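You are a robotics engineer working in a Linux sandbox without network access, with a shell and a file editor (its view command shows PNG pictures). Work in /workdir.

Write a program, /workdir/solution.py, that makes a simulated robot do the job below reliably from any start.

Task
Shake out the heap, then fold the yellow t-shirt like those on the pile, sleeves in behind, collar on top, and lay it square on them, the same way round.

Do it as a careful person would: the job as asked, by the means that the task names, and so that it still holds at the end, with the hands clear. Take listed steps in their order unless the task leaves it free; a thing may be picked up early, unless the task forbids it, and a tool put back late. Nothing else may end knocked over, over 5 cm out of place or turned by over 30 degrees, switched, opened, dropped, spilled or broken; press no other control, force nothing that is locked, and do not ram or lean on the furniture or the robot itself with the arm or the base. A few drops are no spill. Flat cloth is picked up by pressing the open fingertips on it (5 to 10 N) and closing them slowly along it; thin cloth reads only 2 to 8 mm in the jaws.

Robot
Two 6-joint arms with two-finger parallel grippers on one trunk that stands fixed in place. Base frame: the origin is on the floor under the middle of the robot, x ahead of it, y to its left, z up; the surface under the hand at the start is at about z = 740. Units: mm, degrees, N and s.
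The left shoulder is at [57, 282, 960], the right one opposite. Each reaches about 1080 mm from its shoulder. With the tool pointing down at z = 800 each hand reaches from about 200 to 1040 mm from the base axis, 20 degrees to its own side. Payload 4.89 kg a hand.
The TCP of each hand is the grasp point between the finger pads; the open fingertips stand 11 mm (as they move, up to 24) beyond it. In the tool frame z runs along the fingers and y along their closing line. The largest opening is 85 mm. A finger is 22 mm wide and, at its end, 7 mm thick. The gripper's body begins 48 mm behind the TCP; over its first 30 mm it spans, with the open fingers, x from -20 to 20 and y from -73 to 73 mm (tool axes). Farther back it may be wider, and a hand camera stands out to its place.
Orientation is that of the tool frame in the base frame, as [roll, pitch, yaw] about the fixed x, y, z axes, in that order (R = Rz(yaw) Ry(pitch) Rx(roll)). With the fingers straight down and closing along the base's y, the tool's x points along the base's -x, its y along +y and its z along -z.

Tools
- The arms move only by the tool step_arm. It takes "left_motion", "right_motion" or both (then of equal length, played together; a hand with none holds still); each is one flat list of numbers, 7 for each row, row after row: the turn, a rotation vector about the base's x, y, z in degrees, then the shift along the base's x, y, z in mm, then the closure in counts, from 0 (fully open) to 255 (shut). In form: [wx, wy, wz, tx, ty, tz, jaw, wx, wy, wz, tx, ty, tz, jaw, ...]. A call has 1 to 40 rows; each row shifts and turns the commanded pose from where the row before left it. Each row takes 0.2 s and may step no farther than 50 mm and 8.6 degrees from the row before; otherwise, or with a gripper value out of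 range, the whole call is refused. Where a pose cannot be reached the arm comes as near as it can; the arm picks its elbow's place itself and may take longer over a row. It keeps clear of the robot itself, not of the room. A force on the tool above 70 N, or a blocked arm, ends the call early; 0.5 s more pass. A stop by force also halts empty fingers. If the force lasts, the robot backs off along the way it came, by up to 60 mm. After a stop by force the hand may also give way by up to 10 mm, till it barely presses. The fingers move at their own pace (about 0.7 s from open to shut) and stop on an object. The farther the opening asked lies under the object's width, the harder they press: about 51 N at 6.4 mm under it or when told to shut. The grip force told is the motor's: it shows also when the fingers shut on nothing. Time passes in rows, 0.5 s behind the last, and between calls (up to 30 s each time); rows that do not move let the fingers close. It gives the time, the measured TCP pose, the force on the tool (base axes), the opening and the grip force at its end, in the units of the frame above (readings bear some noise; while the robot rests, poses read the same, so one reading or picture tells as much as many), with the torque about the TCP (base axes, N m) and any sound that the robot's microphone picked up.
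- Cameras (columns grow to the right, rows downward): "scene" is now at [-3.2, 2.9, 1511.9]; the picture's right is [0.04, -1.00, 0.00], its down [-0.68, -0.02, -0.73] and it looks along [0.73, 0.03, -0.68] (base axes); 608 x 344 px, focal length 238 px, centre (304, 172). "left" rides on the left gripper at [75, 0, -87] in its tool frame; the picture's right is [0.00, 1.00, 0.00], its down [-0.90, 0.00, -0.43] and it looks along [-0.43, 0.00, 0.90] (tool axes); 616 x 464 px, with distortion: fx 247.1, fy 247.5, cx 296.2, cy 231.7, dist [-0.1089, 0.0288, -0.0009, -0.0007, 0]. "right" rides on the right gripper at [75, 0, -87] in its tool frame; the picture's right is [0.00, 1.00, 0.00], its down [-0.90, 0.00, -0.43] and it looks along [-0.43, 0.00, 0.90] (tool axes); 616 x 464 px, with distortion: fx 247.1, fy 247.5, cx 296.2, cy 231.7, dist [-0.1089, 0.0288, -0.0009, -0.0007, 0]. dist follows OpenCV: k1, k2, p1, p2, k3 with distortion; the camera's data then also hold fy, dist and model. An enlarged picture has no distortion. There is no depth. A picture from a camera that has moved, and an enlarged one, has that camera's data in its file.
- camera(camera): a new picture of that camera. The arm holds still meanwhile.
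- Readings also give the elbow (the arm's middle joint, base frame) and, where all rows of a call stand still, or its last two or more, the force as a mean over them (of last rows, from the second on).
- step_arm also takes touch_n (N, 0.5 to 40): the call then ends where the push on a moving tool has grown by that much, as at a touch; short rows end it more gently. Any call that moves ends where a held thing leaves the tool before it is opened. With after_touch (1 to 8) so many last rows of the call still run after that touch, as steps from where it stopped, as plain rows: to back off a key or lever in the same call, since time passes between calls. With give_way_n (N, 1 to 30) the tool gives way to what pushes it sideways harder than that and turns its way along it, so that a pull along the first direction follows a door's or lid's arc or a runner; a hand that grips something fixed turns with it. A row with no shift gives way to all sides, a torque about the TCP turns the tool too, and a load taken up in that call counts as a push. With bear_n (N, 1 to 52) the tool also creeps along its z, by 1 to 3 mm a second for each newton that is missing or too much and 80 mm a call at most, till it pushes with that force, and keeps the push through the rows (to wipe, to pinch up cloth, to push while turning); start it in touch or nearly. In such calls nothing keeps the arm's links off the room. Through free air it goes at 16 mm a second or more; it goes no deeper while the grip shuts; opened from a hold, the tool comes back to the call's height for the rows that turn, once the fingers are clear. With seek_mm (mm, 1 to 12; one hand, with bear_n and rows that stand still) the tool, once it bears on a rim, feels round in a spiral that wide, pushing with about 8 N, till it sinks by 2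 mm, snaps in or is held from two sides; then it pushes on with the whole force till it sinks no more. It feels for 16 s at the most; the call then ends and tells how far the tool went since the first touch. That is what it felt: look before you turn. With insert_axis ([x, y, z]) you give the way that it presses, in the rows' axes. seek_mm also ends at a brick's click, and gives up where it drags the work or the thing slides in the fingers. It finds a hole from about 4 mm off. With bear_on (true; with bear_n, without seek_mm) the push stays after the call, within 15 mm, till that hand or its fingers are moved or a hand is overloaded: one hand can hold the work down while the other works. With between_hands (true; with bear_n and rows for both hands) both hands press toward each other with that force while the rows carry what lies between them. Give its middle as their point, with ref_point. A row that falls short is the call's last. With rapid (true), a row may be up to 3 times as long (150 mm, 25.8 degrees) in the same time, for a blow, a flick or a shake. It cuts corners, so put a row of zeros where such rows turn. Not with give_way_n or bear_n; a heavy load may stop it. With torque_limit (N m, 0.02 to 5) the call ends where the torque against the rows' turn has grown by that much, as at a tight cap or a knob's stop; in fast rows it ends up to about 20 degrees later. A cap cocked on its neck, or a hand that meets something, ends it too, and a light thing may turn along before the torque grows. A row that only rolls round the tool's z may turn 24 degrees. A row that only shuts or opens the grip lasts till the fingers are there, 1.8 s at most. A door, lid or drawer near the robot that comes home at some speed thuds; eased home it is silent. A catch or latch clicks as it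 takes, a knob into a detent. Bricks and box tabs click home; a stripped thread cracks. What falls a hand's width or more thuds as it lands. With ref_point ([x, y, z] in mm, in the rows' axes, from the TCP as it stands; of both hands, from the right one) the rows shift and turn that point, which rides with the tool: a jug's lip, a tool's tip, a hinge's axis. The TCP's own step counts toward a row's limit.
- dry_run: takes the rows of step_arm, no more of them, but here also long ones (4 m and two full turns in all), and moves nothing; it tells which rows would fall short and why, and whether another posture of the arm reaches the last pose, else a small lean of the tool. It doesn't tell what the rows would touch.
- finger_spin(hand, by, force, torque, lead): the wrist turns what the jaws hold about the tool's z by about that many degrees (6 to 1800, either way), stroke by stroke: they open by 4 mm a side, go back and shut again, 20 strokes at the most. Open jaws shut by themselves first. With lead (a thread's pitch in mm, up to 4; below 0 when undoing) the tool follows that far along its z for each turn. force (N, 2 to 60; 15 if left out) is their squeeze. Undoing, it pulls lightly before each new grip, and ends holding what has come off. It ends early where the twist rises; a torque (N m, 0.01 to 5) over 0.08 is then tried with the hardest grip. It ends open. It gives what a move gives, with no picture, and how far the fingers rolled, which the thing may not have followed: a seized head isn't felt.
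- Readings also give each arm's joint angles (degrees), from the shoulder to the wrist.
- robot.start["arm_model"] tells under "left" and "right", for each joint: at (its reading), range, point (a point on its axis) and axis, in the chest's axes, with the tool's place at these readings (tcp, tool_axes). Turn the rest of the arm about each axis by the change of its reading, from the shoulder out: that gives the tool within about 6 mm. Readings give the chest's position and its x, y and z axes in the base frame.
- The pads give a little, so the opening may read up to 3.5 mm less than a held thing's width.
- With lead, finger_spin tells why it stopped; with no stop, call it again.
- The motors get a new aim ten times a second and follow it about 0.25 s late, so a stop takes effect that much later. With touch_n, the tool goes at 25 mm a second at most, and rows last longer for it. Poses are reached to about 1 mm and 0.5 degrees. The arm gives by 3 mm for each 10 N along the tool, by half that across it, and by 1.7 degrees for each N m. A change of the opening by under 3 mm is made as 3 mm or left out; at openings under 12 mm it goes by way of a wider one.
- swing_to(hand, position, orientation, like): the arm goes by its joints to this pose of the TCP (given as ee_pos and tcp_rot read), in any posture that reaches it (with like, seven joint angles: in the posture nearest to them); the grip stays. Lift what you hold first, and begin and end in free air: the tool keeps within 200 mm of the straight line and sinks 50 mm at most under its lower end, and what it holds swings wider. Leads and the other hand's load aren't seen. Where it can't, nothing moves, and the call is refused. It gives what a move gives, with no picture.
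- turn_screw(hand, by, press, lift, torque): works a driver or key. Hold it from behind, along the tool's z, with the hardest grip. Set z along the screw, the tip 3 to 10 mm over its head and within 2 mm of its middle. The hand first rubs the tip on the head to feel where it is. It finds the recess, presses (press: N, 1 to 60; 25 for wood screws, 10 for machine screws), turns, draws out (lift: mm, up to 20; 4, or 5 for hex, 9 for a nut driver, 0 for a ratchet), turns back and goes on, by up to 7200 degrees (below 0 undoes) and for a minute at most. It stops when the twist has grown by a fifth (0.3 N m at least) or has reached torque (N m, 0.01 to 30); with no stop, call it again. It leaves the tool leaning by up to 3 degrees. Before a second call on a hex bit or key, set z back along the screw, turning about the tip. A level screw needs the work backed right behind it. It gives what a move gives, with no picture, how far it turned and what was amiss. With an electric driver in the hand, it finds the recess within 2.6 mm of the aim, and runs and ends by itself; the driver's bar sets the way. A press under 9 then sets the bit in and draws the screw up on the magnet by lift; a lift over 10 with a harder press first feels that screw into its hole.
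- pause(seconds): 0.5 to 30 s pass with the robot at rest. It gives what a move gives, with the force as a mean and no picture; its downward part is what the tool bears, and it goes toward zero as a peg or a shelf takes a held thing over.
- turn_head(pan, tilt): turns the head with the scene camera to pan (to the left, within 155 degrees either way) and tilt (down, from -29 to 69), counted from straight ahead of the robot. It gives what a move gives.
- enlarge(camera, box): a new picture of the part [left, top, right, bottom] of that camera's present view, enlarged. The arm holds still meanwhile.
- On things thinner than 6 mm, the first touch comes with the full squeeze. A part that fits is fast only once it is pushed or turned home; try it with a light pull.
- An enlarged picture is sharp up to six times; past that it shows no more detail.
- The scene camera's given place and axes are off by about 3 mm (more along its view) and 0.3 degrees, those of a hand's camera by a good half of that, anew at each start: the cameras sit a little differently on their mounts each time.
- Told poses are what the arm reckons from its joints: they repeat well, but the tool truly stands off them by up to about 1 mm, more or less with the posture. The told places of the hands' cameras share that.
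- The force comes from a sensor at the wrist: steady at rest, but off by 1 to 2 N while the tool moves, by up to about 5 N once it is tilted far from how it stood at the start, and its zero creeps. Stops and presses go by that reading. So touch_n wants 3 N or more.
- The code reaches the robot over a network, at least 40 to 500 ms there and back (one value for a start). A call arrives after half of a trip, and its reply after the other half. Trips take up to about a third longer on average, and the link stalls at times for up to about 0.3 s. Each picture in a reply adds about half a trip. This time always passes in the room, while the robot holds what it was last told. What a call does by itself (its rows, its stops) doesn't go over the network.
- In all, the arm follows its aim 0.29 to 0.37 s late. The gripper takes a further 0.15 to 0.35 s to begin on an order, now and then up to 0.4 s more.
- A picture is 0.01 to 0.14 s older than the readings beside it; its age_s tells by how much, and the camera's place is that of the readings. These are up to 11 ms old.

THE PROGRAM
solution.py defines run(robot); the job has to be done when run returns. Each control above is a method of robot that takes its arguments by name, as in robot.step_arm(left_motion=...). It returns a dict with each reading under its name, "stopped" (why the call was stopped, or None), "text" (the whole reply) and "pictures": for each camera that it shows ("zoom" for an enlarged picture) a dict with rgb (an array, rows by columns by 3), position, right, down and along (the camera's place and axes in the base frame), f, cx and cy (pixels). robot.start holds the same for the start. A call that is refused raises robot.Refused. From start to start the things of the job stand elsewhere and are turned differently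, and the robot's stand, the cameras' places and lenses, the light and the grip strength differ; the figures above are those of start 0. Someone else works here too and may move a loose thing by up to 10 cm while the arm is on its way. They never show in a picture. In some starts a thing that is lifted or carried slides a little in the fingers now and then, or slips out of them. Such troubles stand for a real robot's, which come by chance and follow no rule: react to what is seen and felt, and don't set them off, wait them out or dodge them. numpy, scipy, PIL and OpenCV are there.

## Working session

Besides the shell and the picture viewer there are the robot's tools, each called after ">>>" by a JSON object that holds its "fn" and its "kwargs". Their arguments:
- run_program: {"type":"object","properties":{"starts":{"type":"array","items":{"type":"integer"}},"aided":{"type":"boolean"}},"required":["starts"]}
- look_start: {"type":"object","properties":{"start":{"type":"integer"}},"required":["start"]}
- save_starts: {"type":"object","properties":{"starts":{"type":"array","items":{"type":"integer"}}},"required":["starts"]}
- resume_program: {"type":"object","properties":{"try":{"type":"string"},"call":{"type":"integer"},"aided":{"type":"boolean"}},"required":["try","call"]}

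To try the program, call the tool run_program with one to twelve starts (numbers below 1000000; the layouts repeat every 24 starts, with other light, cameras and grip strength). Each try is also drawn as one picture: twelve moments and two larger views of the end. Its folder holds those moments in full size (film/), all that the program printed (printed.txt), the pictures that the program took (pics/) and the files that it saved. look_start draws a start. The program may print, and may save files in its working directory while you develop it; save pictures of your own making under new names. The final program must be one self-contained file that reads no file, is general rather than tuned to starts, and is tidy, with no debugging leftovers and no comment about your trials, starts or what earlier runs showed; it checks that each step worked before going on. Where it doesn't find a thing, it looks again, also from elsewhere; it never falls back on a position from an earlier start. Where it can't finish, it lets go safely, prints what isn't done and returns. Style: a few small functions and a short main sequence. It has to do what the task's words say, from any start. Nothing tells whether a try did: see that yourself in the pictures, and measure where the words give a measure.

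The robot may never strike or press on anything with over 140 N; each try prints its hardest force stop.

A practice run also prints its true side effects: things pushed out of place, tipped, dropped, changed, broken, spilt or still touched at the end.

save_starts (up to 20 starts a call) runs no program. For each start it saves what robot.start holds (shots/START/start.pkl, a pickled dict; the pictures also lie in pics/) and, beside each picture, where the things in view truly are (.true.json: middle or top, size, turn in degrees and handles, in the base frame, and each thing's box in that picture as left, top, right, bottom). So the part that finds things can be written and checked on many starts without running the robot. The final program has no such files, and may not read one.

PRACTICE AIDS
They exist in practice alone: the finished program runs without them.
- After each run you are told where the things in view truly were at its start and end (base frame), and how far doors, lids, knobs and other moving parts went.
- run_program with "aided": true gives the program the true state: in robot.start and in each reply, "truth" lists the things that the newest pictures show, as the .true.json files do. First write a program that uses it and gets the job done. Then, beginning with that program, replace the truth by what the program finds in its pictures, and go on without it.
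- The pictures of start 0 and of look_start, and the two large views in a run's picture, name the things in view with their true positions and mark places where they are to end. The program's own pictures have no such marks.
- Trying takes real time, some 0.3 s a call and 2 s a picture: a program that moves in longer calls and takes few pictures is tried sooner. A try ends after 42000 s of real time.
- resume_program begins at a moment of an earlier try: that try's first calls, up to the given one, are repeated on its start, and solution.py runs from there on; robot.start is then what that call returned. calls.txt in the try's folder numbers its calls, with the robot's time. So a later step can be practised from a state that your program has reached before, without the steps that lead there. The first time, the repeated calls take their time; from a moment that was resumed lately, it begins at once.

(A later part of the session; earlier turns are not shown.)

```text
   SHAPE ang -0.1 near 376 far 613 mid 119 length 237 width 192 span 188 fill 1.00
   pile [ 725.  -216.4] ang -11.0 222x181 h 40.0
measure_pile[5] t=84.0 w=3 | r [725, -216, 85, 90, 0, 0, 0] lean[0, 0] d[-0.0, -0.0, 0.0] F[0.0, 0.0, 0.0] gap 3.0 gf 0.0
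measure_pile[16] t=86.6 w=3 | r [725, -216, 5, 90, 0, 0, 0] lean[0, 0] d[0.0, 0.0, 35.0] F[0.0, 0.0, 0.0] gap 3.0 gf 0.0  !! touch
measure_pile[1] t=87.6 w=3 | r [725, -216, 101, 90, 0, 0, 0] lean[0, 0] d[0.0, 0.0, 0.0] F[0.0, 0.0, 0.0] gap 3.0 gf 0.0
from_above[2] t=88.8 w=3 | r [725, -186, 300, 90, 0, 0, 0] lean[0, 0] d[-0.0, -0.0, 0.0] F[0.0, 0.0, 0.0] gap 3.0 gf 0.0
   pile [ 723.2 -215.6] ang -11.0 218x179 h 41.0
measure_pile[4] t=90.4 w=3 | r [430, -470, 260, 0, 0, 0, 0] lean[0, 0] d[0.0, 0.0, 0.0] F[0.0, 0.0, 0.0] gap 3.0 gf 0.0
hover[5] t=92.2 w=3 | l [382, 180, 85, -90, 0, 0, 47] lean[0, 0] d[-0.1, 0.0, 0.0] F[0.0, 0.0, 0.0] gap 47.0 gf 0.0 | r [382, 56, 85, 90, 0, 0, 47] lean[0, 0] d[0.0, 0.0, 0.0] F[0.0, 0.0, 0.0] gap 47.0 gf 0.0
   shift [0. 0.]
   shift [0. 0.]
pinch[3] t=93.6 w=3 | l [396, 180, 4, -90, 10, 0, 47] lean[10, 0] d[0.0, -0.0, -0.0] F[0.0, 0.0, 0.0] gap 47.0 gf 0.0 | r [396, 56, 4, 90, 10, 0, 47] lean[10, 0] d[-0.0, -0.0, -0.0] F[0.0, 0.0, 0.0] gap 47.0 gf 0.0
pinch[9] t=96.2 w=3 | l [420, 180, 3, -90, 18, 0, 0] lean[18, 0] d[0.1, -0.0, -0.0] F[0.0, 0.0, 0.0] gap 3.0 gf 0.0 | r [420, 56, 3, 90, 18, 0, 0] lean[18, 0] d[0.0, 0.1, -0.0] F[0.0, 0.0, 0.0] gap 3.0 gf 0.0
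turn_onto_pile[5] t=98.0 w=3 | l [457, 182, 93, -90, 0, 0, 0] lean[0, 0] d[-0.0, 0.1, 0.0] F[0.0, 0.0, 0.0] gap 3.0 gf 0.0 | r [457, 54, 93, 90, 0, 0, 0] lean[0, 0] d[0.0, -0.0, 0.0] F[0.0, 0.0, 0.0] gap 3.0 gf 0.0
turn_onto_pile[13] t=101.4 w=3 | l [589, -124, 256, -101, 0, 0, 0] lean[0, 0] d[-0.0, -0.0, -0.0] F[0.0, 0.0, 0.0] gap 3.0 gf 0.0 | r [564, -250, 256, 79, 0, 0, 0] lean[0, 0] d[-0.0, 0.0, -0.0] F[0.0, 0.0, 0.0] gap 3.0 gf 0.0
turn_onto_pile[9] t=104.0 w=3 | l [805, -166, 57, -101, -44, 9, 0] lean[-5, -22] d[-0.0, -0.0, -0.0] F[0.0, 0.0, 0.0] gap 3.0 gf 0.0 | r [780, -292, 57, 79, -44, 9, 0] lean[-37, 10] d[-0.1, -0.0, 0.0] F[0.0, 0.0, 0.0] gap 3.0 gf 0.0
release[1] t=105.0 w=3 | l [805, -166, 61, -101, -44, 9, 28] lean[-5, -22] d[-0.0, -0.0, -0.0] F[0.0, 0.0, 0.0] gap 28.000000000000004 gf 0.0 | r [780, -292, 63, 79, -44, 9, 28] lean[-37, 10] d[0.0, -0.0, -0.0] F[0.0, 0.0, 0.0] gap 28.000000000000004 gf 0.0
release[10] t=107.8 w=3 | l [430, 470, 260, 0, 0, 0, 28] lean[0, 0] d[0.0, 0.0, 0.0] F[0.0, 0.0, 0.0] gap 28.000000000000004 gf 0.0 | r [430, -470, 260, 0, 0, 0, 28] lean[0, 0] d[0.0, 0.0, 0.0] F[0.0, 0.0, 0.0] gap 28.000000000000004 gf 0.0
from_above[4] t=109.4 w=3 | r [723, -186, 300, 90, 0, 0, 28] lean[0, 0] d[0.1, 0.0, 0.0] F[0.0, 0.0, 0.0] gap 28.000000000000004 gf 0.0
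   SHAPE ang -11.2 near 648 far 861 mid -71 length 213 width 190 span 186 fill 0.98
run[4] t=111.0 w=3 | r [430, -470, 260, 0, 0, 0, 28] lean[0, 0] d[0.0, 0.0, 0.0] F[0.0, 0.0, 0.0] gap 28.000000000000004 gf 0.0
===== 22
run[3] t=1.4 w=3 | l [430, 470, 260, 0, 0, 0, 85] lean[0, 0] d[0.0, 0.0, 0.0] F[0.0, 0.0, 0.0] gap 85.0 gf 0.2 | r [430, -470, 260, 0, 0, 0, 85] lean[0, 0] d[0.0, 0.0, 0.0] F[0.0, 0.0, 0.0] gap 85.0 gf 0.1
   pile [ 922.5 -241.9] ang -9.6 218x182 h 40.0
   SHAPE ang -6.0 near 686 far 904 mid 122 length 218 width 207 span 199 fill 0.75
hover[4] t=3.0 w=3 | l [735, 131, 120, 18, 0, 0, 30] lean[0, 0] d[-0.0, 0.0, -0.0] F[0.0, 0.0, 0.0] gap 29.999999999999996 gf 0.2
pinch[3] t=4.4 w=3 | l [735, 131, 1, 18, 0, 0, 30] lean[0, 0] d[0.0, -0.0, -0.0] F[0.0, 0.0, 0.0] gap 29.999999999999996 gf 0.2
pinch[7] t=6.6 w=3 | l [740, 117, 2, 18, 0, 0, 0] lean[0, 0] d[-0.0, -0.0, 0.0] F[0.0, 0.0, 0.0] gap 3.0 gf 0.2
shake_out[9] t=9.2 w=3 | l [607, 419, 35, 18, 0, 0, 0] lean[0, 0] d[-0.1, -0.0, 0.0] F[0.0, 0.0, 0.0] gap 3.0 gf 0.2
hover[6] t=11.2 w=3 | r [863, 34, 130, 38, 0, 0, 36] lean[5, 3] d[-0.0, -0.0, 0.0] F[0.0, 0.0, 0.0] gap 36.00000000000001 gf 0.1
pinch[4] t=12.8 w=3 | r [859, 34, 0, 30, 0, 0, 36] lean[2, 1] d[0.1, 0.0, 0.0] F[0.0, 0.0, 0.0] gap 36.00000000000001 gf 0.1
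pinch[8] t=15.2 w=4 | r [850, 49, 2, 30, 0, 0, 0] lean[2, 1] d[-0.1, -0.0, -0.1] F[0.0, 0.0, 0.0] gap 3.0 gf 0.1
shake_out[16] t=19.2 w=4 | l [620, 304, 450, -90, 0, 0, 0] lean[0, 0] d[0.0, 0.0, 0.0] F[0.0, 0.0, 0.0] gap 3.0 gf 0.2 | r [620, -138, 450, 90, 0, 0, 0] lean[0, 0] d[0.0, 0.0, 0.0] F[0.0, 0.0, 0.0] gap 3.0 gf 0.1
shake_out[8] t=20.8 w=4 | l [620, 383, 450, -90, 0, 0, 0] lean[0, 0] d[0.0, -39.5, 0.0] F[0.0, 0.0, 0.0] gap 3.0 gf 0.2 | r [620, -217, 450, 90, 0, 0, 0] lean[0, 0] d[0.0, 39.5, 0.0] F[0.0, 0.0, 0.0] gap 3.0 gf 0.1  !! touch
shake_out[6] t=22.8 w=4 | l [620, 336, 430, -90, 0, 0, 0] lean[0, 0] d[0.0, 0.0, 0.0] F[0.0, 0.0, 0.0] gap 3.0 gf 0.2 | r [620, -169, 430, 90, 0, 0, 0] lean[0, 0] d[0.0, 0.0, 0.0] F[0.0, 0.0, 0.0] gap 3.0 gf 0.1
shake_out[14] t=26.4 w=4 | l [425, 336, 14, -90, 0, 0, 0] lean[0, 0] d[0.0, 0.0, 0.0] F[0.0, 0.0, 0.0] gap 3.0 gf 0.2 | r [425, -169, 14, 90, 0, 0, 0] lean[0, 0] d[0.0, -0.1, 0.0] F[0.0, 0.0, 0.0] gap 3.0 gf 0.1
release[1] t=27.4 w=4 | l [425, 336, 14, -90, 0, 0, 24] lean[0, 0] d[0.0, 0.0, 0.0] F[0.0, 0.0, 0.0] gap 24.0 gf 0.2 | r [425, -170, 14, 90, 0, 0, 24] lean[0, 0] d[0.0, 0.0, 0.0] F[0.0, 0.0, 0.0] gap 24.0 gf 0.1
release[8] t=29.8 w=4 | l [430, 470, 260, 0, 0, 0, 24] lean[0, 0] d[0.0, 0.0, 0.0] F[0.0, 0.0, 0.0] gap 24.0 gf 0.2 | r [430, -470, 260, 0, 0, 0, 24] lean[0, 0] d[0.0, 0.0, 0.0] F[0.0, 0.0, 0.0] gap 24.0 gf 0.1
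   SHAPE ang -1.5 near 407 far 735 mid 108 length 329 width 324 span 431 fill 0.97
hover[5] t=31.6 w=4 | l [734, 235, 121, -91, 0, 0, 32] lean[0, 0] d[0.1, 0.0, 0.0] F[0.0, 0.0, 0.0] gap 32.0 gf 0.2 | r [732, -57, 121, 89, 0, 0, 32] lean[0, 0] d[-0.0, 0.0, -0.0] F[0.0, 0.0, 0.0] gap 32.0 gf 0.1
   shift [-2.  0.]
   shift [-2.  0.]
pinch[3] t=33.0 w=4 | l [732, 235, 1, -91, 0, 0, 32] lean[0, 0] d[-0.0, 0.0, -0.0] F[0.0, 0.0, 0.0] gap 32.0 gf 0.2 | r [730, -57, 1, 89, 0, 0, 32] lean[0, 0] d[0.1, 0.0, 0.1] F[0.0, 0.0, 0.0] gap 32.0 gf 0.1
pinch[7] t=35.2 w=4 | l [716, 235, 2, -91, 0, 0, 0] lean[0, 0] d[-0.0, -0.0, 0.0] F[0.0, 0.0, 0.0] gap 3.0 gf 0.2 | r [714, -57, 2, 89, 0, 0, 0] lean[0, 0] d[-0.0, -0.1, -0.1] F[0.0, 0.0, 0.0] gap 3.0 gf 0.1
spread[11] t=38.2 w=4 | l [378, 232, 319, -90, 0, 0, 0] lean[0, 0] d[-0.0, -0.0, -0.0] F[0.0, 0.0, 0.0] gap 3.0 gf 0.2 | r [378, -66, 319, 90, 0, 0, 0] lean[0, 0] d[-0.0, 0.1, -0.0] F[0.0, 0.0, 0.0] gap 3.0 gf 0.1
spread[13] t=41.6 w=4 | l [800, 232, 11, -90, -50, 0, 0] lean[-32, -5] d[0.0, 0.0, 0.0] F[0.0, 0.0, 0.0] gap 3.0 gf 0.2 | r [800, -66, 11, 90, -50, 0, 0] lean[-25, 12] d[0.0, -0.1, 0.0] F[0.0, 0.0, 0.0] gap 3.0 gf 0.1
release[1] t=42.6 w=4 | l [800, 232, 15, -90, -50, 0, 24] lean[-32, -5] d[0.0, 0.0, -0.0] F[0.0, 0.0, 0.0] gap 24.0 gf 0.2 | r [800, -66, 15, 90, -50, 0, 24] lean[-25, 12] d[0.0, -0.0, 0.0] F[0.0, 0.0, 0.0] gap 24.0 gf 0.1
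release[8] t=45.0 w=4 | l [430, 470, 260, 0, 0, 0, 24] lean[0, 0] d[0.0, 0.0, 0.0] F[0.0, 0.0, 0.0] gap 24.0 gf 0.2 | r [430, -470, 260, 0, 0, 0, 24] lean[0, 0] d[0.0, 0.0, 0.0] F[0.0, 0.0, 0.0] gap 24.0 gf 0.1
   SHAPE ang -2.7 near 368 far 815 mid 117 length 447 width 322 span 430 fill 0.96
hover[7] t=47.2 w=4 | l [805, 236, 130, -3, 0, 0, 32] lean[0, 0] d[-0.0, -0.0, 0.0] F[0.0, 0.0, 0.0] gap 32.0 gf 0.2 | r [498, 330, 85, -3, 0, 0, 32] lean[0, 0] d[-0.1, 0.0, 0.0] F[0.0, 0.0, 0.0] gap 32.0 gf 0.1
   shift [0. 0.]
   shift [ 2. -2.]
pinch[4] t=48.8 w=4 | l [805, 236, 1, -3, 0, 0, 32] lean[0, 0] d[0.1, 0.1, -0.0] F[0.0, 0.0, 0.0] gap 32.0 gf 0.2 | r [500, 328, 1, -3, 0, 0, 32] lean[0, 0] d[0.0, 0.0, -0.0] F[0.0, 0.0, 0.0] gap 32.0 gf 0.1
pinch[7] t=51.0 w=4 | l [805, 220, 2, -3, 0, 0, 0] lean[0, 0] d[-0.1, -0.0, 0.0] F[0.0, 0.0, 0.0] gap 3.0 gf 0.2 | r [499, 312, 2, -3, 0, 0, 0] lean[0, 0] d[0.0, 0.0, 0.0] F[0.0, 0.0, 0.0] gap 3.0 gf 0.1
fold_over[10] t=53.8 w=4 | l [800, 122, 12, -3, 2, 50, 0] lean[2, 50] d[-0.0, 0.0, -0.0] F[0.0, 0.0, 0.0] gap 3.0 gf 0.2 | r [487, 55, 12, -3, 2, 50, 0] lean[2, 50] d[0.0, -0.0, 0.1] F[0.0, 0.0, 0.0] gap 3.0 gf 0.1
release[1] t=54.8 w=4 | l [800, 122, 18, -3, 2, 50, 24] lean[2, 50] d[0.0, -0.0, 0.1] F[0.0, 0.0, 0.0] gap 24.0 gf 0.2 | r [487, 55, 19, -3, 2, 50, 24] lean[2, 50] d[0.0, 0.0, -0.0] F[0.0, 0.0, 0.0] gap 24.0 gf 0.1
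release[8] t=57.2 w=4 | l [430, 470, 260, 0, 0, 0, 24] lean[0, 0] d[0.0, 0.0, 0.0] F[0.0, 0.0, 0.0] gap 24.0 gf 0.2 | r [430, -470, 260, 0, 0, 0, 24] lean[0, 0] d[0.0, 0.0, 0.0] F[0.0, 0.0, 0.0] gap 24.0 gf 0.1
   SHAPE ang -3.1 near 368 far 817 mid 83 length 450 width 249 span 309 fill 0.93
hover[6] t=59.2 w=4 | l [480, -156, 85, -3, 0, 0, 32] lean[0, 0] d[0.1, 0.0, 0.0] F[0.0, 0.0, 0.0] gap 32.0 gf 0.2 | r [792, -78, 129, -3, 0, 0, 32] lean[0, 0] d[0.0, -0.0, -0.0] F[0.0, 0.0, 0.0] gap 32.0 gf 0.1
   shift [0. 0.]
   shift [2. 0.]
pinch[4] t=60.8 w=5 | l [482, -156, 1, -3, 0, 0, 32] lean[0, 0] d[-0.0, 0.0, -0.0] F[0.0, 0.0, 0.0] gap 32.0 gf 0.2 | r [792, -78, 1, -3, 0, 0, 32] lean[0, 0] d[0.0, -0.0, -0.0] F[0.0, 0.0, 0.0] gap 32.0 gf 0.1
pinch[7] t=63.0 w=5 | l [483, -140, 2, -3, 0, 0, 0] lean[0, 0] d[0.0, 0.0, 0.0] F[0.0, 0.0, 0.0] gap 3.0 gf 0.2 | r [793, -62, 2, -3, 0, 0, 0] lean[0, 0] d[-0.1, 0.0, 0.0] F[0.0, 0.0, 0.0] gap 3.0 gf 0.1
fold_over[10] t=65.8 w=5 | l [497, 129, 15, -3, -3, -50, 0] lean[-3, -50] d[0.0, -0.1, -0.0] F[0.0, 0.0, 0.0] gap 3.0 gf 0.2 | r [797, 18, 15, -3, -3, -50, 0] lean[15, -40] d[0.1, 0.0, 0.0] F[0.0, 0.0, 0.0] gap 3.0 gf 0.1
release[1] t=66.8 w=5 | l [497, 129, 21, -3, -3, -50, 24] lean[-3, -50] d[0.0, 0.0, -0.0] F[0.0, 0.0, 0.0] gap 24.0 gf 0.2 | r [798, 18, 21, -3, -3, -50, 24] lean[15, -40] d[-0.0, 0.0, -0.1] F[0.0, 0.0, 0.0] gap 24.0 gf 0.1
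release[9] t=69.4 w=5 | l [430, 470, 260, 0, 0, 0, 24] lean[0, 0] d[0.0, 0.0, 0.0] F[0.0, 0.0, 0.0] gap 24.0 gf 0.2 | r [430, -470, 260, 0, 0, 0, 24] lean[0, 0] d[0.0, 0.0, 0.0] F[0.0, 0.0, 0.0] gap 24.0 gf 0.1
```

```bash
cd /workdir; ls; ls dev runs; cat dev/main.py
```

```text
dev
pics
runs
shots
solution.py
start0
dev:
cap.py
e1.py
e2.py
e3.py
e4.py
e5.py
e6.py
kin.py
lib0.py
lib1.py
lib2.py
lib3.py
lib4.py
main.py
mk.py
mock.py
mock2.py
s.png
s2.png
see.py
sheet.py
sheet0.py
sheet_scene0.png
sheet_scene1.png
t3.py
t4.py
t5.py
t6.py
td.py
top.py
wrap.py

runs:
002_start1
004_start0
005_start10
005_start12
005_start14
005_start20
005_start22
005_start3
005_start4
005_start5
005_start8
005_start9
006_start11
006_start12
006_start13
006_start15
006_start16
006_start7
007_start7
008_start12
009_start1
009_start12
009_start13
009_start17
009_start6
009_start7
010_start10
010_start12
010_start14
010_start17
010_start20
010_start23
011_start1
011_start16
011_start22
011_start3
011_start7
011_start8
"""Shake out a t-shirt, fold it like those on the pile and lay it on them.

The shirt is spread face down with its collar toward the robot. Its sides are folded in, its hem is
laid on the collar, and the packet is turned over onto the pile. A look after each step tells whether
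it worked. Units are mm and degrees; heights count from the table.
"""
from contextlib import suppress

import cv2
import numpy as np
from scipy import ndimage
from scipy.spatial.transform import Rotation

TABLE = 740.0
HANDS = ('left', 'right')
SIDE = {'left': 1, 'right': -1}
CROSSWISE = {'left': -90, 'right': 90}  # yaws that close the jaws along x, hand cameras outward
FINGERTIP = 24                          # how far the shut fingers stand beyond the TCP
RAPID = 120                             # step of a row through free air
HEM_SHORT = 20                          # how far from the collar's tips the hem is laid
LEAN_AT_PILE = 35                       # how far the left hand may lean to reach over the pile
LEAN_SHORT = 25
PULL_DEEP = 42
CELL = 2.0                              # pitch of the grid that pictures are laid onto
GRID = np.dstack(np.meshgrid(np.arange(140, 1160, CELL), np.arange(-760, 760, CELL), indexing='ij'))


class Trouble(Exception):
    """A step cannot go on."""


# ---------------------------------------------------------------- plane geometry

def vec(*values):
    return np.array(values, float)


def norm(v):
    return float(np.linalg.norm(v))


def unit(v):
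    return v / max(norm(v), 1e-9)


def left_of(direction):
    return vec(-direction[1], direction[0])


def angle_of(direction):
    return float(np.degrees(np.arctan2(direction[1], direction[0])))


def heading(angle):
    return vec(np.cos(np.radians(angle)), np.sin(np.radians(angle)))


# ---------------------------------------------------------------- arms

def aim(xy=None, z=None, yaw=None, lean=None, gap=None):
    """Fingertip place, yaw, lean of the fingers toward x and y, and opening; what is left out stays."""
    values = np.full(7, np.nan)
    for where, value in zip((slice(0, 2), 2, 3, slice(4, 6), 6), (xy, z, yaw, lean, gap)):
        if value is not None:
            values[where] = value
    return values


def parked(hand):
    return aim((430, 470 * SIDE[hand]), 260, 0, (0, 0))


def abreast(centre, half, z, axis=(1, 0), lean_back=0):
    """Aims for both hands on either side of the centre, their jaws closing along the axis."""
    return {hand: aim(centre + left_of(axis) * SIDE[hand] * half, z, angle_of(axis) + CROSSWISE[hand],
                      vec(*axis) * -lean_back) for hand in HANDS}


def finger_axis(lean):
    tilt = np.radians(norm(lean))
    return vec(*unit(lean) * np.sin(tilt), -np.cos(tilt))


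def orientation(yaw, lean):
    upright = Rotation.from_euler('xyz', [180, 0, 180 + yaw], degrees=True)
    return Rotation.from_rotvec([lean[1], -lean[0], 0], degrees=True) * upright


def arm_root(hand):
    return vec(60, 420 * SIDE[hand], 960 - TABLE)


def in_reach(hand, tip, lean):
    """Whether the wrist stays clear of its shoulder and the elbow keeps a bend."""
    fingers = finger_axis(lean)
    wrist = tip - 266 * fingers - arm_root(hand)
    if norm(wrist[:2]) < 300:
        return False
    plane = heading(angle_of(wrist) + SIDE[hand] * np.degrees(np.arcsin(134 / norm(wrist[:2]))))
    forearm_end = wrist - 100 * unit(np.cross(fingers, vec(*left_of(plane), 0)))
    return np.hypot(forearm_end[:2] @ plane, forearm_end[2]) < 804


def reachable_lean(hand, goal):
    """The lean nearest to the one asked for with which the arm reaches the goal."""
    out, asked = unit(goal[:2] - arm_root(hand)[:2]), goal[4:6]
    for change in sorted(range(-40, int(66 - asked @ out)), key=abs):
        along = asked @ out + change
        room = np.sqrt(max(0, max(55, norm(asked)) ** 2 - along ** 2))
        lean = out * along + left_of(out) * np.clip(asked @ left_of(out), -room, room)
        if in_reach(hand, goal[:3], lean):
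            break
    return lean


def tool_pose(hand, goal):
    lean = reachable_lean(hand, goal)
    return goal[:3] + vec(0, 0, TABLE) - FINGERTIP * finger_axis(lean), orientation(goal[3], lean)


def steps_between(poses, goals):
    """Each hand's turn and shift from one tool pose to another."""
    return {hand: vec(*(turn * poses[hand][1].inv()).as_rotvec(degrees=True), *(place - poses[hand][0]))
            for hand, (place, turn) in goals.items()}


def row_count(steps, most_mm, most_degrees):
    return int(np.ceil(max(1, *(max(norm(step[:3]) / most_degrees, norm(step[3:]) / most_mm)
                                for step in steps.values()))))


class Bot:
    """The robot, moved by aims."""

    def __init__(self, robot):
        self.robot, self.state = robot, robot.start
        self.scene = robot.start['pictures']['scene']
        self.scene_error = vec(0, 0)  # what the hand cameras add to places seen by the scene camera
        self.aims = {hand: vec(*self.measured(hand), self.gap(hand)) for hand in HANDS}

    def pose(self, hand):
        return vec(*self.state[hand + '_ee_pos']), Rotation.from_euler('xyz', self.state[hand + '_tcp_rot'], True)

    def measured(self, hand):
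        place, turn = self.pose(hand)
        fingers = turn.apply([0, 0, 1])
        lean = unit(fingers[:2]) * np.degrees(np.arccos(min(1, -fingers[2])))
        yaw = (orientation(0, lean).inv() * turn).as_rotvec(degrees=True)[2]
        return vec(*(place + FINGERTIP * fingers - vec(0, 0, TABLE)), -yaw, *lean)

    def xy(self, hand):
        return self.aims[hand][:2].copy()

    def gap(self, hand):
        return self.state[hand + '_finger_gap']

    def span(self):
        return norm(self.xy('left') - self.xy('right'))

    def rows(self, legs, step):
        """The rows that lead through the legs, and the aims at their end."""
        aims = {hand: self.aims[hand] for hand in HANDS if any(hand in leg for leg in legs)}
        poses = {hand: self.pose(hand) for hand in aims}
        rows = {hand: [] for hand in aims}
        most_mm, most_degrees = (49.5, 8.5) if step < 50 else (149, 25.5)
        for leg in legs:
            goals = {hand: np.where(np.isnan(leg.get(hand, aim())), old, leg.get(hand, aim()))
                     for hand, old in aims.items()}
            whole = steps_between(poses, {hand: tool_pose(hand, goal) for hand, goal in goals.items()})
            count = row_count(whole, min(step, most_mm * 0.97), most_degrees * 0.95)
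            for share in np.arange(1, count + 1) / count:
                next_poses = {hand: tool_pose(hand, old + (goals[hand] - old) * share) for hand, old in aims.items()}
                steps, poses = steps_between(poses, next_poses), next_poses
                parts = row_count(steps, most_mm, most_degrees)
                for hand in aims:
                    closure = int(np.clip(round(255 - 3 * goals[hand][6]), 0, 255))
                    rows[hand] += [[*(steps[hand] / parts).tolist(), closure]] * parts
            aims = goals
        return rows, aims

    def move(self, *legs, step=49, **options):
        """Go through the legs, each a dict of aims by hand. Unless told to stop at a touch, it must arrive."""
        rows, aims = self.rows(legs, step)
        if step > 50:
            options['rapid'] = True
        for first in range(0, max(map(len, rows.values())), 40):
            motions = {hand + '_motion': sum(some[first:first + 40], []) for hand, some in rows.items()}
            self.state = self.robot.step_arm(**motions, **options)
            if self.state['stopped']:
                break
        arrived = not self.state['stopped'] and all(norm(self.measured(hand)[:3] - aims[hand][:3]) < 25 for hand in aims)
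        for hand, goal in aims.items():
            known = 3 if arrived else 6
            self.aims[hand] = vec(*self.measured(hand)[:known], *goal[known:])
        if not arrived and 'touch_n' not in options:
            raise Trouble(self.state['stopped'] or 'an arm fell short')

    def picture(self, hand):
        return self.robot.camera(camera=hand)['pictures'][hand]

    def enlarge(self, low, high):
        """An enlarged picture of the table between two corners."""
        pixels = project(self.scene, [(x, y, TABLE) for x in (low[0], high[0]) for y in (low[1], high[1])])
        size = self.scene['rgb'].shape[1::-1]
        box = [*np.clip(pixels.min(0), 0, vec(*size) - 20), *np.clip(pixels.max(0), 20, size)]
        return self.robot.enlarge(camera='scene', box=[int(edge) for edge in box])['pictures']['zoom']

    def turn_head(self, pan):
        self.state = self.robot.turn_head(pan=pan, tilt=self.state['head pan, tilt'][1])
        self.scene = self.picture('scene')


# ---------------------------------------------------------------- seeing

def project(picture, points):
    """Pixel coordinates of points in the base frame."""
    rays = np.asarray(points, float) - picture['position']
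    depth = np.maximum(rays @ picture['along'], 1)
    x, y = rays @ picture['right'] / depth, rays @ picture['down'] / depth
    k1, k2 = picture.get('dist', (0, 0))[:2]
    r2 = np.minimum(x * x + y * y, 4)
    scale = 1 + k1 * r2 + k2 * r2 * r2
    return np.stack([picture['cx'] + picture['f'] * x * scale,
                     picture['cy'] + picture.get('fy', picture['f']) * y * scale], -1)


def main_patch(mask, bridge=1):
    """The largest patch of a mask together with those within some cells of it, holes filled."""
    labels, count = ndimage.label(ndimage.binary_dilation(mask, iterations=bridge))
    if count:
        mask = mask & (labels == np.argmax(np.bincount(labels[mask])))
    return ndimage.binary_fill_holes(ndimage.binary_closing(mask, iterations=3))


class View:
    """A picture laid onto the table's grid at some height and sorted by colour."""

    def __init__(self, picture, height=3, error=(0, 0)):
        pixels = project(picture, np.dstack([GRID - error, np.full(GRID.shape[:2], TABLE + height)]))
        u, v = pixels.clip(-9, 9999).astype(np.float32).transpose(2, 0, 1)
        rgb = picture['rgb'].astype(np.float32)
        if 'dist' in picture:
            rgb = rgb[:250]  # a hand camera sees its own fingers below this row
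        self.seen = (u >= 1) & (v >= 1) & (u < rgb.shape[1] - 2) & (v < rgb.shape[0] - 2)
        r, g, b = rgb.transpose(2, 0, 1)
        table = rgb[(r + g + b > 300) & (r > 1.2 * b) & (b > 0.6 * g) & (r > g)]
        balance = vec(215, 190, 150) / np.median(table, 0) if len(table) > 500 else 1
        r, g, b = (cv2.remap(cv2.GaussianBlur(rgb, (0, 0), 0.8), u, v, cv2.INTER_LINEAR) * balance).transpose(2, 0, 1)
        tint = 2 * g - r - b
        self.yellow = ndimage.binary_opening(
            self.seen & (tint > np.minimum(30, 0.2 * (g + 60))) & (r > 0.93 * g) & (g > 1.33 * b))
        self.wood = self.seen & (tint < 25) & (r > 1.2 * b) & (r > g) & (r > 110)
        self.green = ndimage.binary_opening(self.seen & (g > 1.15 * r + 4) & (g > 0.97 * b), iterations=2)
        self.cloth = main_patch(self.yellow, 5)
        self.points = GRID[self.cloth]

    def corners(self, arm=8):
        """The corners of the shirt's outline, each with the direction into the cloth."""
        found = []
        for outline in cv2.findContours(self.cloth.astype(np.uint8), cv2.RETR_EXTERNAL, cv2.CHAIN_APPROX_NONE)[0]:
            if len(outline) < 6 * arm:
                continue
            j, i = outline[:, 0].T
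            points = ndimage.gaussian_filter1d(GRID[i, j], 1, axis=0, mode='wrap')
            chords = np.array([np.roll(points, shift, 0) - points for shift in (arm, -arm)])
            chords /= np.linalg.norm(chords, axis=2, keepdims=True).clip(1e-6)
            inward = chords.sum(0)
            probes = np.round((points + 4 * inward - GRID[0, 0]) / CELL).astype(int).T
            convex = ndimage.map_coordinates(self.cloth, probes, order=0)
            sharp = np.where(convex, chords.prod(0).sum(1), -1)
            cut = ndimage.maximum_filter1d(~ndimage.binary_erosion(self.seen, iterations=2)[i, j], arm + 1, mode='wrap')
            peaks = (sharp == ndimage.maximum_filter1d(sharp, 2 * arm + 1, mode='wrap')) & (sharp > -0.75) & ~cut
            found += [(points[k] - 2 * unit(inward[k]), unit(inward[k])) for k in np.flatnonzero(peaks)]
        return found

    def edge(self, point, out, reach=40):
        """Where the cloth ends on the line from the point outward."""
        rays = self.points - point
        band = rays[(np.abs(rays @ left_of(out)) < 8) & (np.abs(rays @ out) < reach)] @ out
        return point + out * np.percentile(band, 98) if len(band) else point

    def shift_to(self, close, spot, most=11):
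        """The shift that lays this outline onto a closer view around the spot; None if they do not fit."""
        i, j = np.nonzero((close.yellow | close.wood) & (np.linalg.norm(GRID - spot, axis=2) < 70))
        if len(i) < 500:
            return None
        padded, yellow = np.pad(self.cloth, most), close.yellow[i, j]
        costs = {(di, dj): np.mean(padded[i + most - di, j + most - dj] != yellow) + np.hypot(di, dj) * 0.0012
                 for di in range(-most, most + 1) for dj in range(-most, most + 1)}
        best = min(costs, key=costs.get)
        return vec(*best) * CELL if costs[best] < 0.06 and norm(best) * CELL < 17 else None


class Shape:
    """Frame and measures of an outline, taken from the direction in which it ends most like a rectangle."""

    def __init__(self, points, around=0, depth=150):
        def fill(angle):
            along = points @ heading(angle)
            end = points[along > along.max() - depth] @ left_of(heading(angle))
            return len(end) * CELL ** 2 / (depth * (np.ptp(end) + CELL))

        angle = max(around + np.arange(-30, 31, 2), key=fill)
        self.points, self.fill, self.axis = points, fill(angle), heading(angle)
        for _ in range(2):
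            stations = (points @ self.axis).max() - np.linspace(25, depth, 8)
            slope = np.polyfit(stations, [np.mean(self.sides(at - 4, at + 4)) for at in stations], 1)[0]
            self.axis = heading(angle_of(self.axis) + np.clip(np.degrees(slope), -3, 3))
        along = points @ self.axis
        self.left = left_of(self.axis)
        self.near, self.far = along.min(), np.percentile(along[along > along.max() - depth], 98) + depth * 0.02
< truncated lines 391-440 >
...ook(bot):
    """An enlarged view of the shirt."""
    return View(bot.enlarge(*find(bot, shirt_box)), error=bot.scene_error)


def from_above(bot, pile):
    bot.move({'right': aim(pile.centre + vec(0, 30), 300, 90, (0, 0))}, step=RAPID)
    return bot.picture('right')


def measure_pile(bot):
    """Feel the pile's height with the right hand, then take its pose from above."""
    pile = find(bot, Pile)
    bot.move({'right': aim(pile.centre, 200, 90, (0, 0), 0)}, {'right': aim(z=85)}, step=RAPID)
    bot.move({'right': aim(z=5)}, step=5, touch_n=3)
    height = bot.aims['right'][2] + 1
    bot.move({'right': aim(z=height + 60)}, step=RAPID)
    pile = Pile(from_above(bot, pile), height)
    bot.move({'right': parked('right')}, step=RAPID)
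    if pile.axis[0] < 0.5:
        raise Trouble('the pile lies turned too far for the hands to lay the shirt on it')
    return pile


# ---------------------------------------------------------------- handling cloth
# A spot is a point on the cloth's edge and the direction into the cloth; spots come in dicts by hand.

def hover(bot, spots, yaws, gap):
    """Bring the hands over their spots, the farther one higher so that the arms may cross."""
    def over(hand, edge, inward):
        yaw = yaws[hand] + (angle_of(inward) - yaws[hand]) % 180 - 90
        return aim(edge + inward * 6, np.interp(edge[0], (500, 800), (85, 130)), yaw, (0, 0), gap)

    bot.move({hand: over(hand, *spot) for hand, spot in spots.items()}, step=RAPID)


def check_unmoved(bot, view):
    now = View(bot.enlarge(view.points.min(0) - 70, view.points.max(0) + 70), error=bot.scene_error)
    if np.sum((now.yellow != view.yellow) & (now.yellow | now.wood)) > 0.15 * view.cloth.sum():
        raise Trouble('the shirt has moved')


def refine(bot, view, spots):
    """The spots as the cameras of the hands over them place them."""
    shifts = {hand: view.shift_to(View(bot.picture(hand)), edge) for hand, (edge, _) in spots.items()}
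    shifts = {hand: shift for hand, shift in shifts.items() if shift is not None}
    if len(shifts) < len(spots):
        check_unmoved(bot, view)
    mean = np.mean(list(shifts.values()) or [vec(0, 0)], 0)
    bot.scene_error = bot.scene_error + mean
    return {hand: (edge + shifts.get(hand, mean), inward) for hand, (edge, inward) in spots.items()}


def pinch(bot, spots, deep, outside=10, height=2, tilt=0):
    """Press the open jaws down astride the edge and close them toward the inner finger.

    On a thick stack, a tilt keeps the outer finger low enough to gather the bottom layer.
    """
    def jaws(gap, z):
        lean = tilt * (1.8 - 0.8 * gap / opening)
        z += (gap / 2 + 4) * np.sin(np.radians(lean)) + np.sqrt(57 ** 2 - (gap / 2 - 5) ** 2) - 57
        return {hand: aim(edge + inward * (deep - gap / 2), z, yaws[hand], inward * lean, gap)
                for hand, (edge, inward) in spots.items()}

    opening = deep + outside
    yaws = {hand: bot.aims[hand][3] + (angle_of(inward) - bot.aims[hand][3]) % 180 - 90
            for hand, (_, inward) in spots.items()}
    gaps = [opening] * 3 + [*np.linspace(opening, 14, int(opening / 9)), 0]
    bot.move(jaws(opening, height + 30), jaws(opening, height))
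    bot.move(*[jaws(gap, height) for gap in gaps], bear_n=8 if tilt else 7)
    if any(bot.gap(hand) < 0.6 for hand in spots):
        raise Trouble('a hand came up empty')


def take_edges(bot, view, spots, yaws, deep, outside=10, **how):
    hover(bot, spots, yaws, deep + outside)
    pinch(bot, refine(bot, view, spots), deep, outside, **how)


def take_corner(bot, view, hand, score, deep):
    """Pinch the corner of the outline that scores highest."""
    if not view.corners():
        raise Trouble('the shirt shows no corner')
    tip, inward = max(view.corners(), key=lambda corner: score(corner[0]))
    hover(bot, {hand: (tip, inward)}, {hand: -25 * SIDE[hand]}, deep + 10)
    alike = [corner for corner in View(bot.picture(hand)).corners() if norm(corner[0] - tip) < 24 and corner[1] @ inward > 0.7]
    if not alike:
        check_unmoved(bot, view)
    pinch(bot, {hand: min(alike or [(tip, inward)], key=lambda corner: norm(corner[0] - tip))}, deep)


def fold_over(bot, shifts, arch, height, lean_back, splay=0):
    """Carry the held edge over in an arch, each hand by its shift, the fingers turning to face the fold."""
    starts = {hand: bot.xy(hand) for hand in shifts}
    legs = []
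    for part in np.arange(1, 9) / 8:
        way = (1 - np.cos(np.pi * part)) / 4 + part / 2
        rise = arch * np.sqrt(max(0, way * (1 - way)))
        legs.append({hand: aim(starts[hand] + shift * way, 2 + rise * norm(shift) + height * min(1, 3 * part),
                               lean=-(unit(shift) * lean_back + vec(0, SIDE[hand] * splay)) * part)
                     for hand, shift in shifts.items()})
    bot.move(*legs)


def release(bot, hands=HANDS, gap=24, stroke=None):
    """Open the jaws and park the hands: they draw back, or first stroke the held flap flat."""
    def way_out(hand):
        x, y, z, _, *lean, _ = bot.aims[hand]
        fingers = finger_axis(reachable_lean(hand, bot.aims[hand]))
        z += 0.35 * gap * norm(fingers[:2])
        if stroke is None:
            xy, top = vec(x, y) - 35 * fingers[:2], z - 35 * fingers[2]
            clear = [aim(xy, top, lean=vec(*lean) * 0.85), aim(xy, top + 50, lean=vec(*lean) * 0.5)]
        else:
            xy = vec(x, y) + 38 * stroke
            clear = [aim(xy, z + 2), aim(xy, z + 70)]
        aside = aim((np.clip(xy[0], 430, 760), xy[1] + 110 * SIDE[hand]), max(190, z), lean=(0, 0))
        return [aim(z=z, gap=gap), *clear, aside, parked(hand)]

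    legs = [dict(zip(hands, aims)) for aims in zip(*map(way_out, hands))]
    bot.move(legs[0])
    bot.move(*legs[1:], step=RAPID)


def let_go(bot):
    """Lower whatever is held, open the jaws and park the hands, if need be one at a time."""
    holding = [hand for hand in HANDS if bot.aims[hand][6] == 0 and bot.gap(hand) > 0.6]
    if holding:
        with suppress(Trouble):
            bot.move({hand: aim(z=min(70, bot.aims[hand][2])) for hand in holding})
    with suppress(Trouble):
        return release(bot, gap=40)
    for hand in HANDS + HANDS[:1]:
        with suppress(Trouble):
            bot.move({hand: aim(z=200, lean=(0, 0))}, {hand: parked(hand)})


# ---------------------------------------------------------------- the steps

def shake_out(bot, view, shape, pile):
    """Draw the heap out by one corner, take the corner farthest from it, shake, and lay the shirt down."""
    def both(x, z):
        return abreast(vec(x, pile.lane), half, z)

    take_corner(bot, view, 'left', lambda tip: tip @ heading(115), 20)
    grip = bot.xy('left')
    end = np.clip(grip + 330 * unit(grip - view.points.mean(0) + vec(25, 0)), (420, -100), (850, 520))
    bot.move({'left': aim(z=40)}, {'left': aim(grip + (end - grip) * 0.36, 55)}, {'left': aim(end, 35)})
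    take_corner(bot, look(bot), 'right', lambda tip: norm(tip - end), 26)
    half = max(bot.span() / 2, 215)
    bot.move({hand: aim(z=60) for hand in HANDS}, both(620, 450))
    half = 300
    bot.move(both(620, 450), step=10, touch_n=3)
    half = bot.span() / 2 - 8
    bot.move(both(620, 450), *[both(720, 500), both(620, 430)] * 2, both(620, 430), step=149)
    bot.move(both(850, 400), both(460, 45), both(425, 14), step=60)
    release(bot)


def spread(bot, view, shape, pile):
    """Lift the hem until the sleeves hang free, and lay the shirt out to its full length."""
    def both(x, z, lean_back=0):
        return abreast(vec(x, pile.lane), half, z, lean_back=lean_back)

    corners = {hand: shape.at(shape.far, SIDE[hand] * (shape.width / 2 - 16)) for hand in HANDS}
    take_edges(bot, view, {hand: (view.edge(corner, shape.axis, 25), -shape.axis) for hand, corner in corners.items()},
               CROSSWISE, 22)
    half, length = bot.span() / 2 + 3, shape.length - 22
    near = max(390, np.mean([bot.xy(hand)[0] for hand in HANDS]) - length)
    bot.move(both(near + 0.85 * length, 0.35 * length), both(near + 0.45 * length, 0.8 * length),
             both(near - 30, length + 12))
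    bot.move(both(near + 0.4 * length, 0.85 * (length + 12)), both(780, 45, 40), both(800, 11, 50))
    release(bot)


def fold_side(bot, view, shape, pile, side):
    """Fold one side in by its hem corner and its sleeve, to leave the pile's width."""
    half, out = pile.width / 2 + 3, side * shape.left
    middle = shape.middle if side > 0 else shape.middle + shape.width / 2 - half
    top = view.points[view.points @ shape.axis < shape.near + shape.length / 2]
    cuff = top[top @ out > (top @ out).max() - 14].mean(0)
    edges = (view.edge(shape.at(shape.far - 22, side * 155, middle), out), view.edge(cuff, out))
    spots = {hand: (edge, -out) for hand, edge in zip(HANDS[::side], edges)}
    take_edges(bot, view, spots, dict.fromkeys(HANDS, 0), 22)
    fold_over(bot, {hand: -2 * out * (edge @ out - side * middle - half - 20) for hand, (edge, _) in spots.items()},
              arch=0.7, height=10 if side > 0 else 13, lean_back=50)
    release(bot)


def fold_left(bot, view, shape, pile):
    fold_side(bot, view, shape, pile, 1)


def fold_right(bot, view, shape, pile):
    fold_side(bot, view, shape, pile, -1)


def fold_hem(bot, view, shape, pile):
    """Lay the hem on the collar."""
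    spots = {hand: (view.edge(shape.at(shape.far, SIDE[hand] * 64), shape.axis), -shape.axis) for hand in HANDS}
    take_edges(bot, view, spots, CROSSWISE, 26, height=4.5)
    half, middle = bot.span() / 2 + 1, np.mean(shape.sides(shape.near + 40, shape.near + 90))
    fold_over(bot, {hand: shape.at(shape.near + HEM_SHORT + 22, SIDE[hand] * half, middle) - bot.xy(hand) for hand in HANDS},
              arch=0.6, height=16, lean_back=45, splay=5)
    release(bot, gap=28)


def shortfall(goal, half, pile):
    """How far before the goal the hands must stop for the left one to reach."""
    def lean(back):
        tip = goal + left_of(pile.axis) * half - pile.axis * back
        return norm(reachable_lean('left', vec(*tip, pile.height + 14, 0, 0, 0, 0)))

    if lean(0) <= LEAN_AT_PILE:
        return 0
    return next((back for back in range(80, 160, 5) if lean(back) <= LEAN_SHORT), 160)


def turn_onto_pile(bot, view, shape, pile):
    """Take all layers at the collar, let the packet hang, and lay it down away from the robot."""
    pile, axis, deep = measure_pile(bot), shape.axis, HEM_SHORT + 24
    middle = np.mean(shape.sides(shape.near + 30, shape.near + 70))
    take_edges(bot, view, {hand: (shape.at(shape.near, SIDE[hand] * 62, middle), axis) for hand in HANDS},
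               CROSSWISE, deep, outside=3, tilt=10)
    grip, half, hang = (bot.xy('left') + bot.xy('right')) / 2, bot.span() / 2 + 2, shape.length - deep - 8

    def lifted(forward, up, lean_back=0):
        return abreast(grip + axis * forward * hang, half, up * hang, axis, lean_back)

    bot.move(lifted(0.04, 0.2), lifted(0.2, 0.5))
    below = View(bot.enlarge(grip - 130, grip + 130), error=bot.scene_error)
    if np.sum(below.points @ axis < grip @ axis - 5) * CELL ** 2 > 500:
        bot.move(lifted(0.04, 0.2, -25), lifted(0, 0.1, -40))
        raise Trouble('a layer stayed on the table')

    goal = pile.centre + pile.axis * (hang - deep) / 2
    short = shortfall(goal, half, pile)
    clear, floor = hang + pile.height + 30, 0 if short else pile.height

    def laid(back, z, lean_back=0):
        return abreast(goal - pile.axis * (short + back), half, z, pile.axis, lean_back)

    bot.move(lifted(0.6, 0.9), lifted(0.8, clear / hang), laid(hang + 35, clear))
    bot.move(laid(hang - 15, floor + 0.9 * hang), laid(35, pile.height + 45, 45), laid(0, pile.height + 16, 45))
    release(bot, gap=28, stroke=pile.axis)
    return pile


def draw_home(bot, pile):
    """Where the packet lies short of the pile's far edge, draw it there by the middle of its collar."""
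    for tries_left in (2, 1, 0):
        view = View(from_above(bot, pile), pile.height + 8)
        if not len(view.points):
            raise Trouble('the shirt is not on the pile')
        shape = Shape(view.points, angle_of(pile.axis), depth=100)
        collar = view.edge(shape.at(shape.far, 0), pile.axis)
        miss = pile.centre + pile.axis * (pile.length / 2 - 3) - collar
        if miss @ pile.axis < 20 or not tries_left:
            return view
        spots = {'right': (collar, -pile.axis)}
        hover(bot, spots, CROSSWISE, PULL_DEEP + 6)
        pinch(bot, spots, PULL_DEEP, outside=6, height=pile.height + 4, tilt=4)
        grip = bot.xy('right')
        bot.move({'right': aim(grip + miss * 0.2, pile.height + 16)},
                 {'right': aim(grip + miss, lean=-45 * pile.axis)}, step=20)
        release(bot, ['right'], 28, pile.axis)


def check_square(view, pile):
    """The shirt's edges have to lie within 25 mm of the pile's."""
    for direction, size in ((pile.axis, pile.length), (left_of(pile.axis), pile.width)):
        ends = np.percentile((view.points - pile.centre) @ direction, [0.2, 99.8])
        if np.abs(ends - vec(-size, size) / 2).max() > 25:
            raise Trouble('the shirt lies on the pile, but not square on it')


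# Each step, with the measures that the shirt must have for it to begin.
STEPS = (
    (shake_out, None),
    (spread, dict(length=(270, 480), width=(295, 345), span=(330, 540))),
    (fold_left, dict(length=(410, 480), width=(295, 345), span=(420, 540))),
    (fold_right, dict(length=(410, 480), width=(220, 285), span=(280, 390))),
    (fold_hem, dict(length=(410, 480), width=(160, 220), span=(160, 240))),
    (turn_onto_pile, dict(length=(190, 280), width=(160, 220), span=(160, 240))),
)


def fold_and_lay(bot):
    """Work through the steps. Where a look shows that one failed, go back to the last one that fits the shirt."""
    pile, stage = find(bot, Pile), 0
    for _ in range(len(STEPS) + 8):
        view = look(bot)
        shape = Shape(view.points)
        while stage and not shape.fits(**STEPS[stage][1]):
            stage -= 1
        step = STEPS[stage][0]
        try:
            covered_pile = step(bot, view, shape, pile)
        except Trouble as trouble:
            print(f'{step.__name__}: {trouble}')
            let_go(bot)
            continue
        if covered_pile:
            return covered_pile
        stage += 1
    raise Trouble(f'the shirt is not folded and on the pile; the last step tried was {step.__name__}')


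def run(robot):
    bot = Bot(robot)
    try:
        bot.move({hand: parked(hand) for hand in HANDS}, step=RAPID)
        pile = fold_and_lay(bot)
        view = draw_home(bot, pile)
        bot.move({'right': parked('right')}, step=RAPID)
        check_square(view, pile)
        print('The shirt lies folded on the pile.')
    except (Trouble, robot.Refused) as trouble:
        let_go(bot)
        print(f'Not done: {trouble}.')
```

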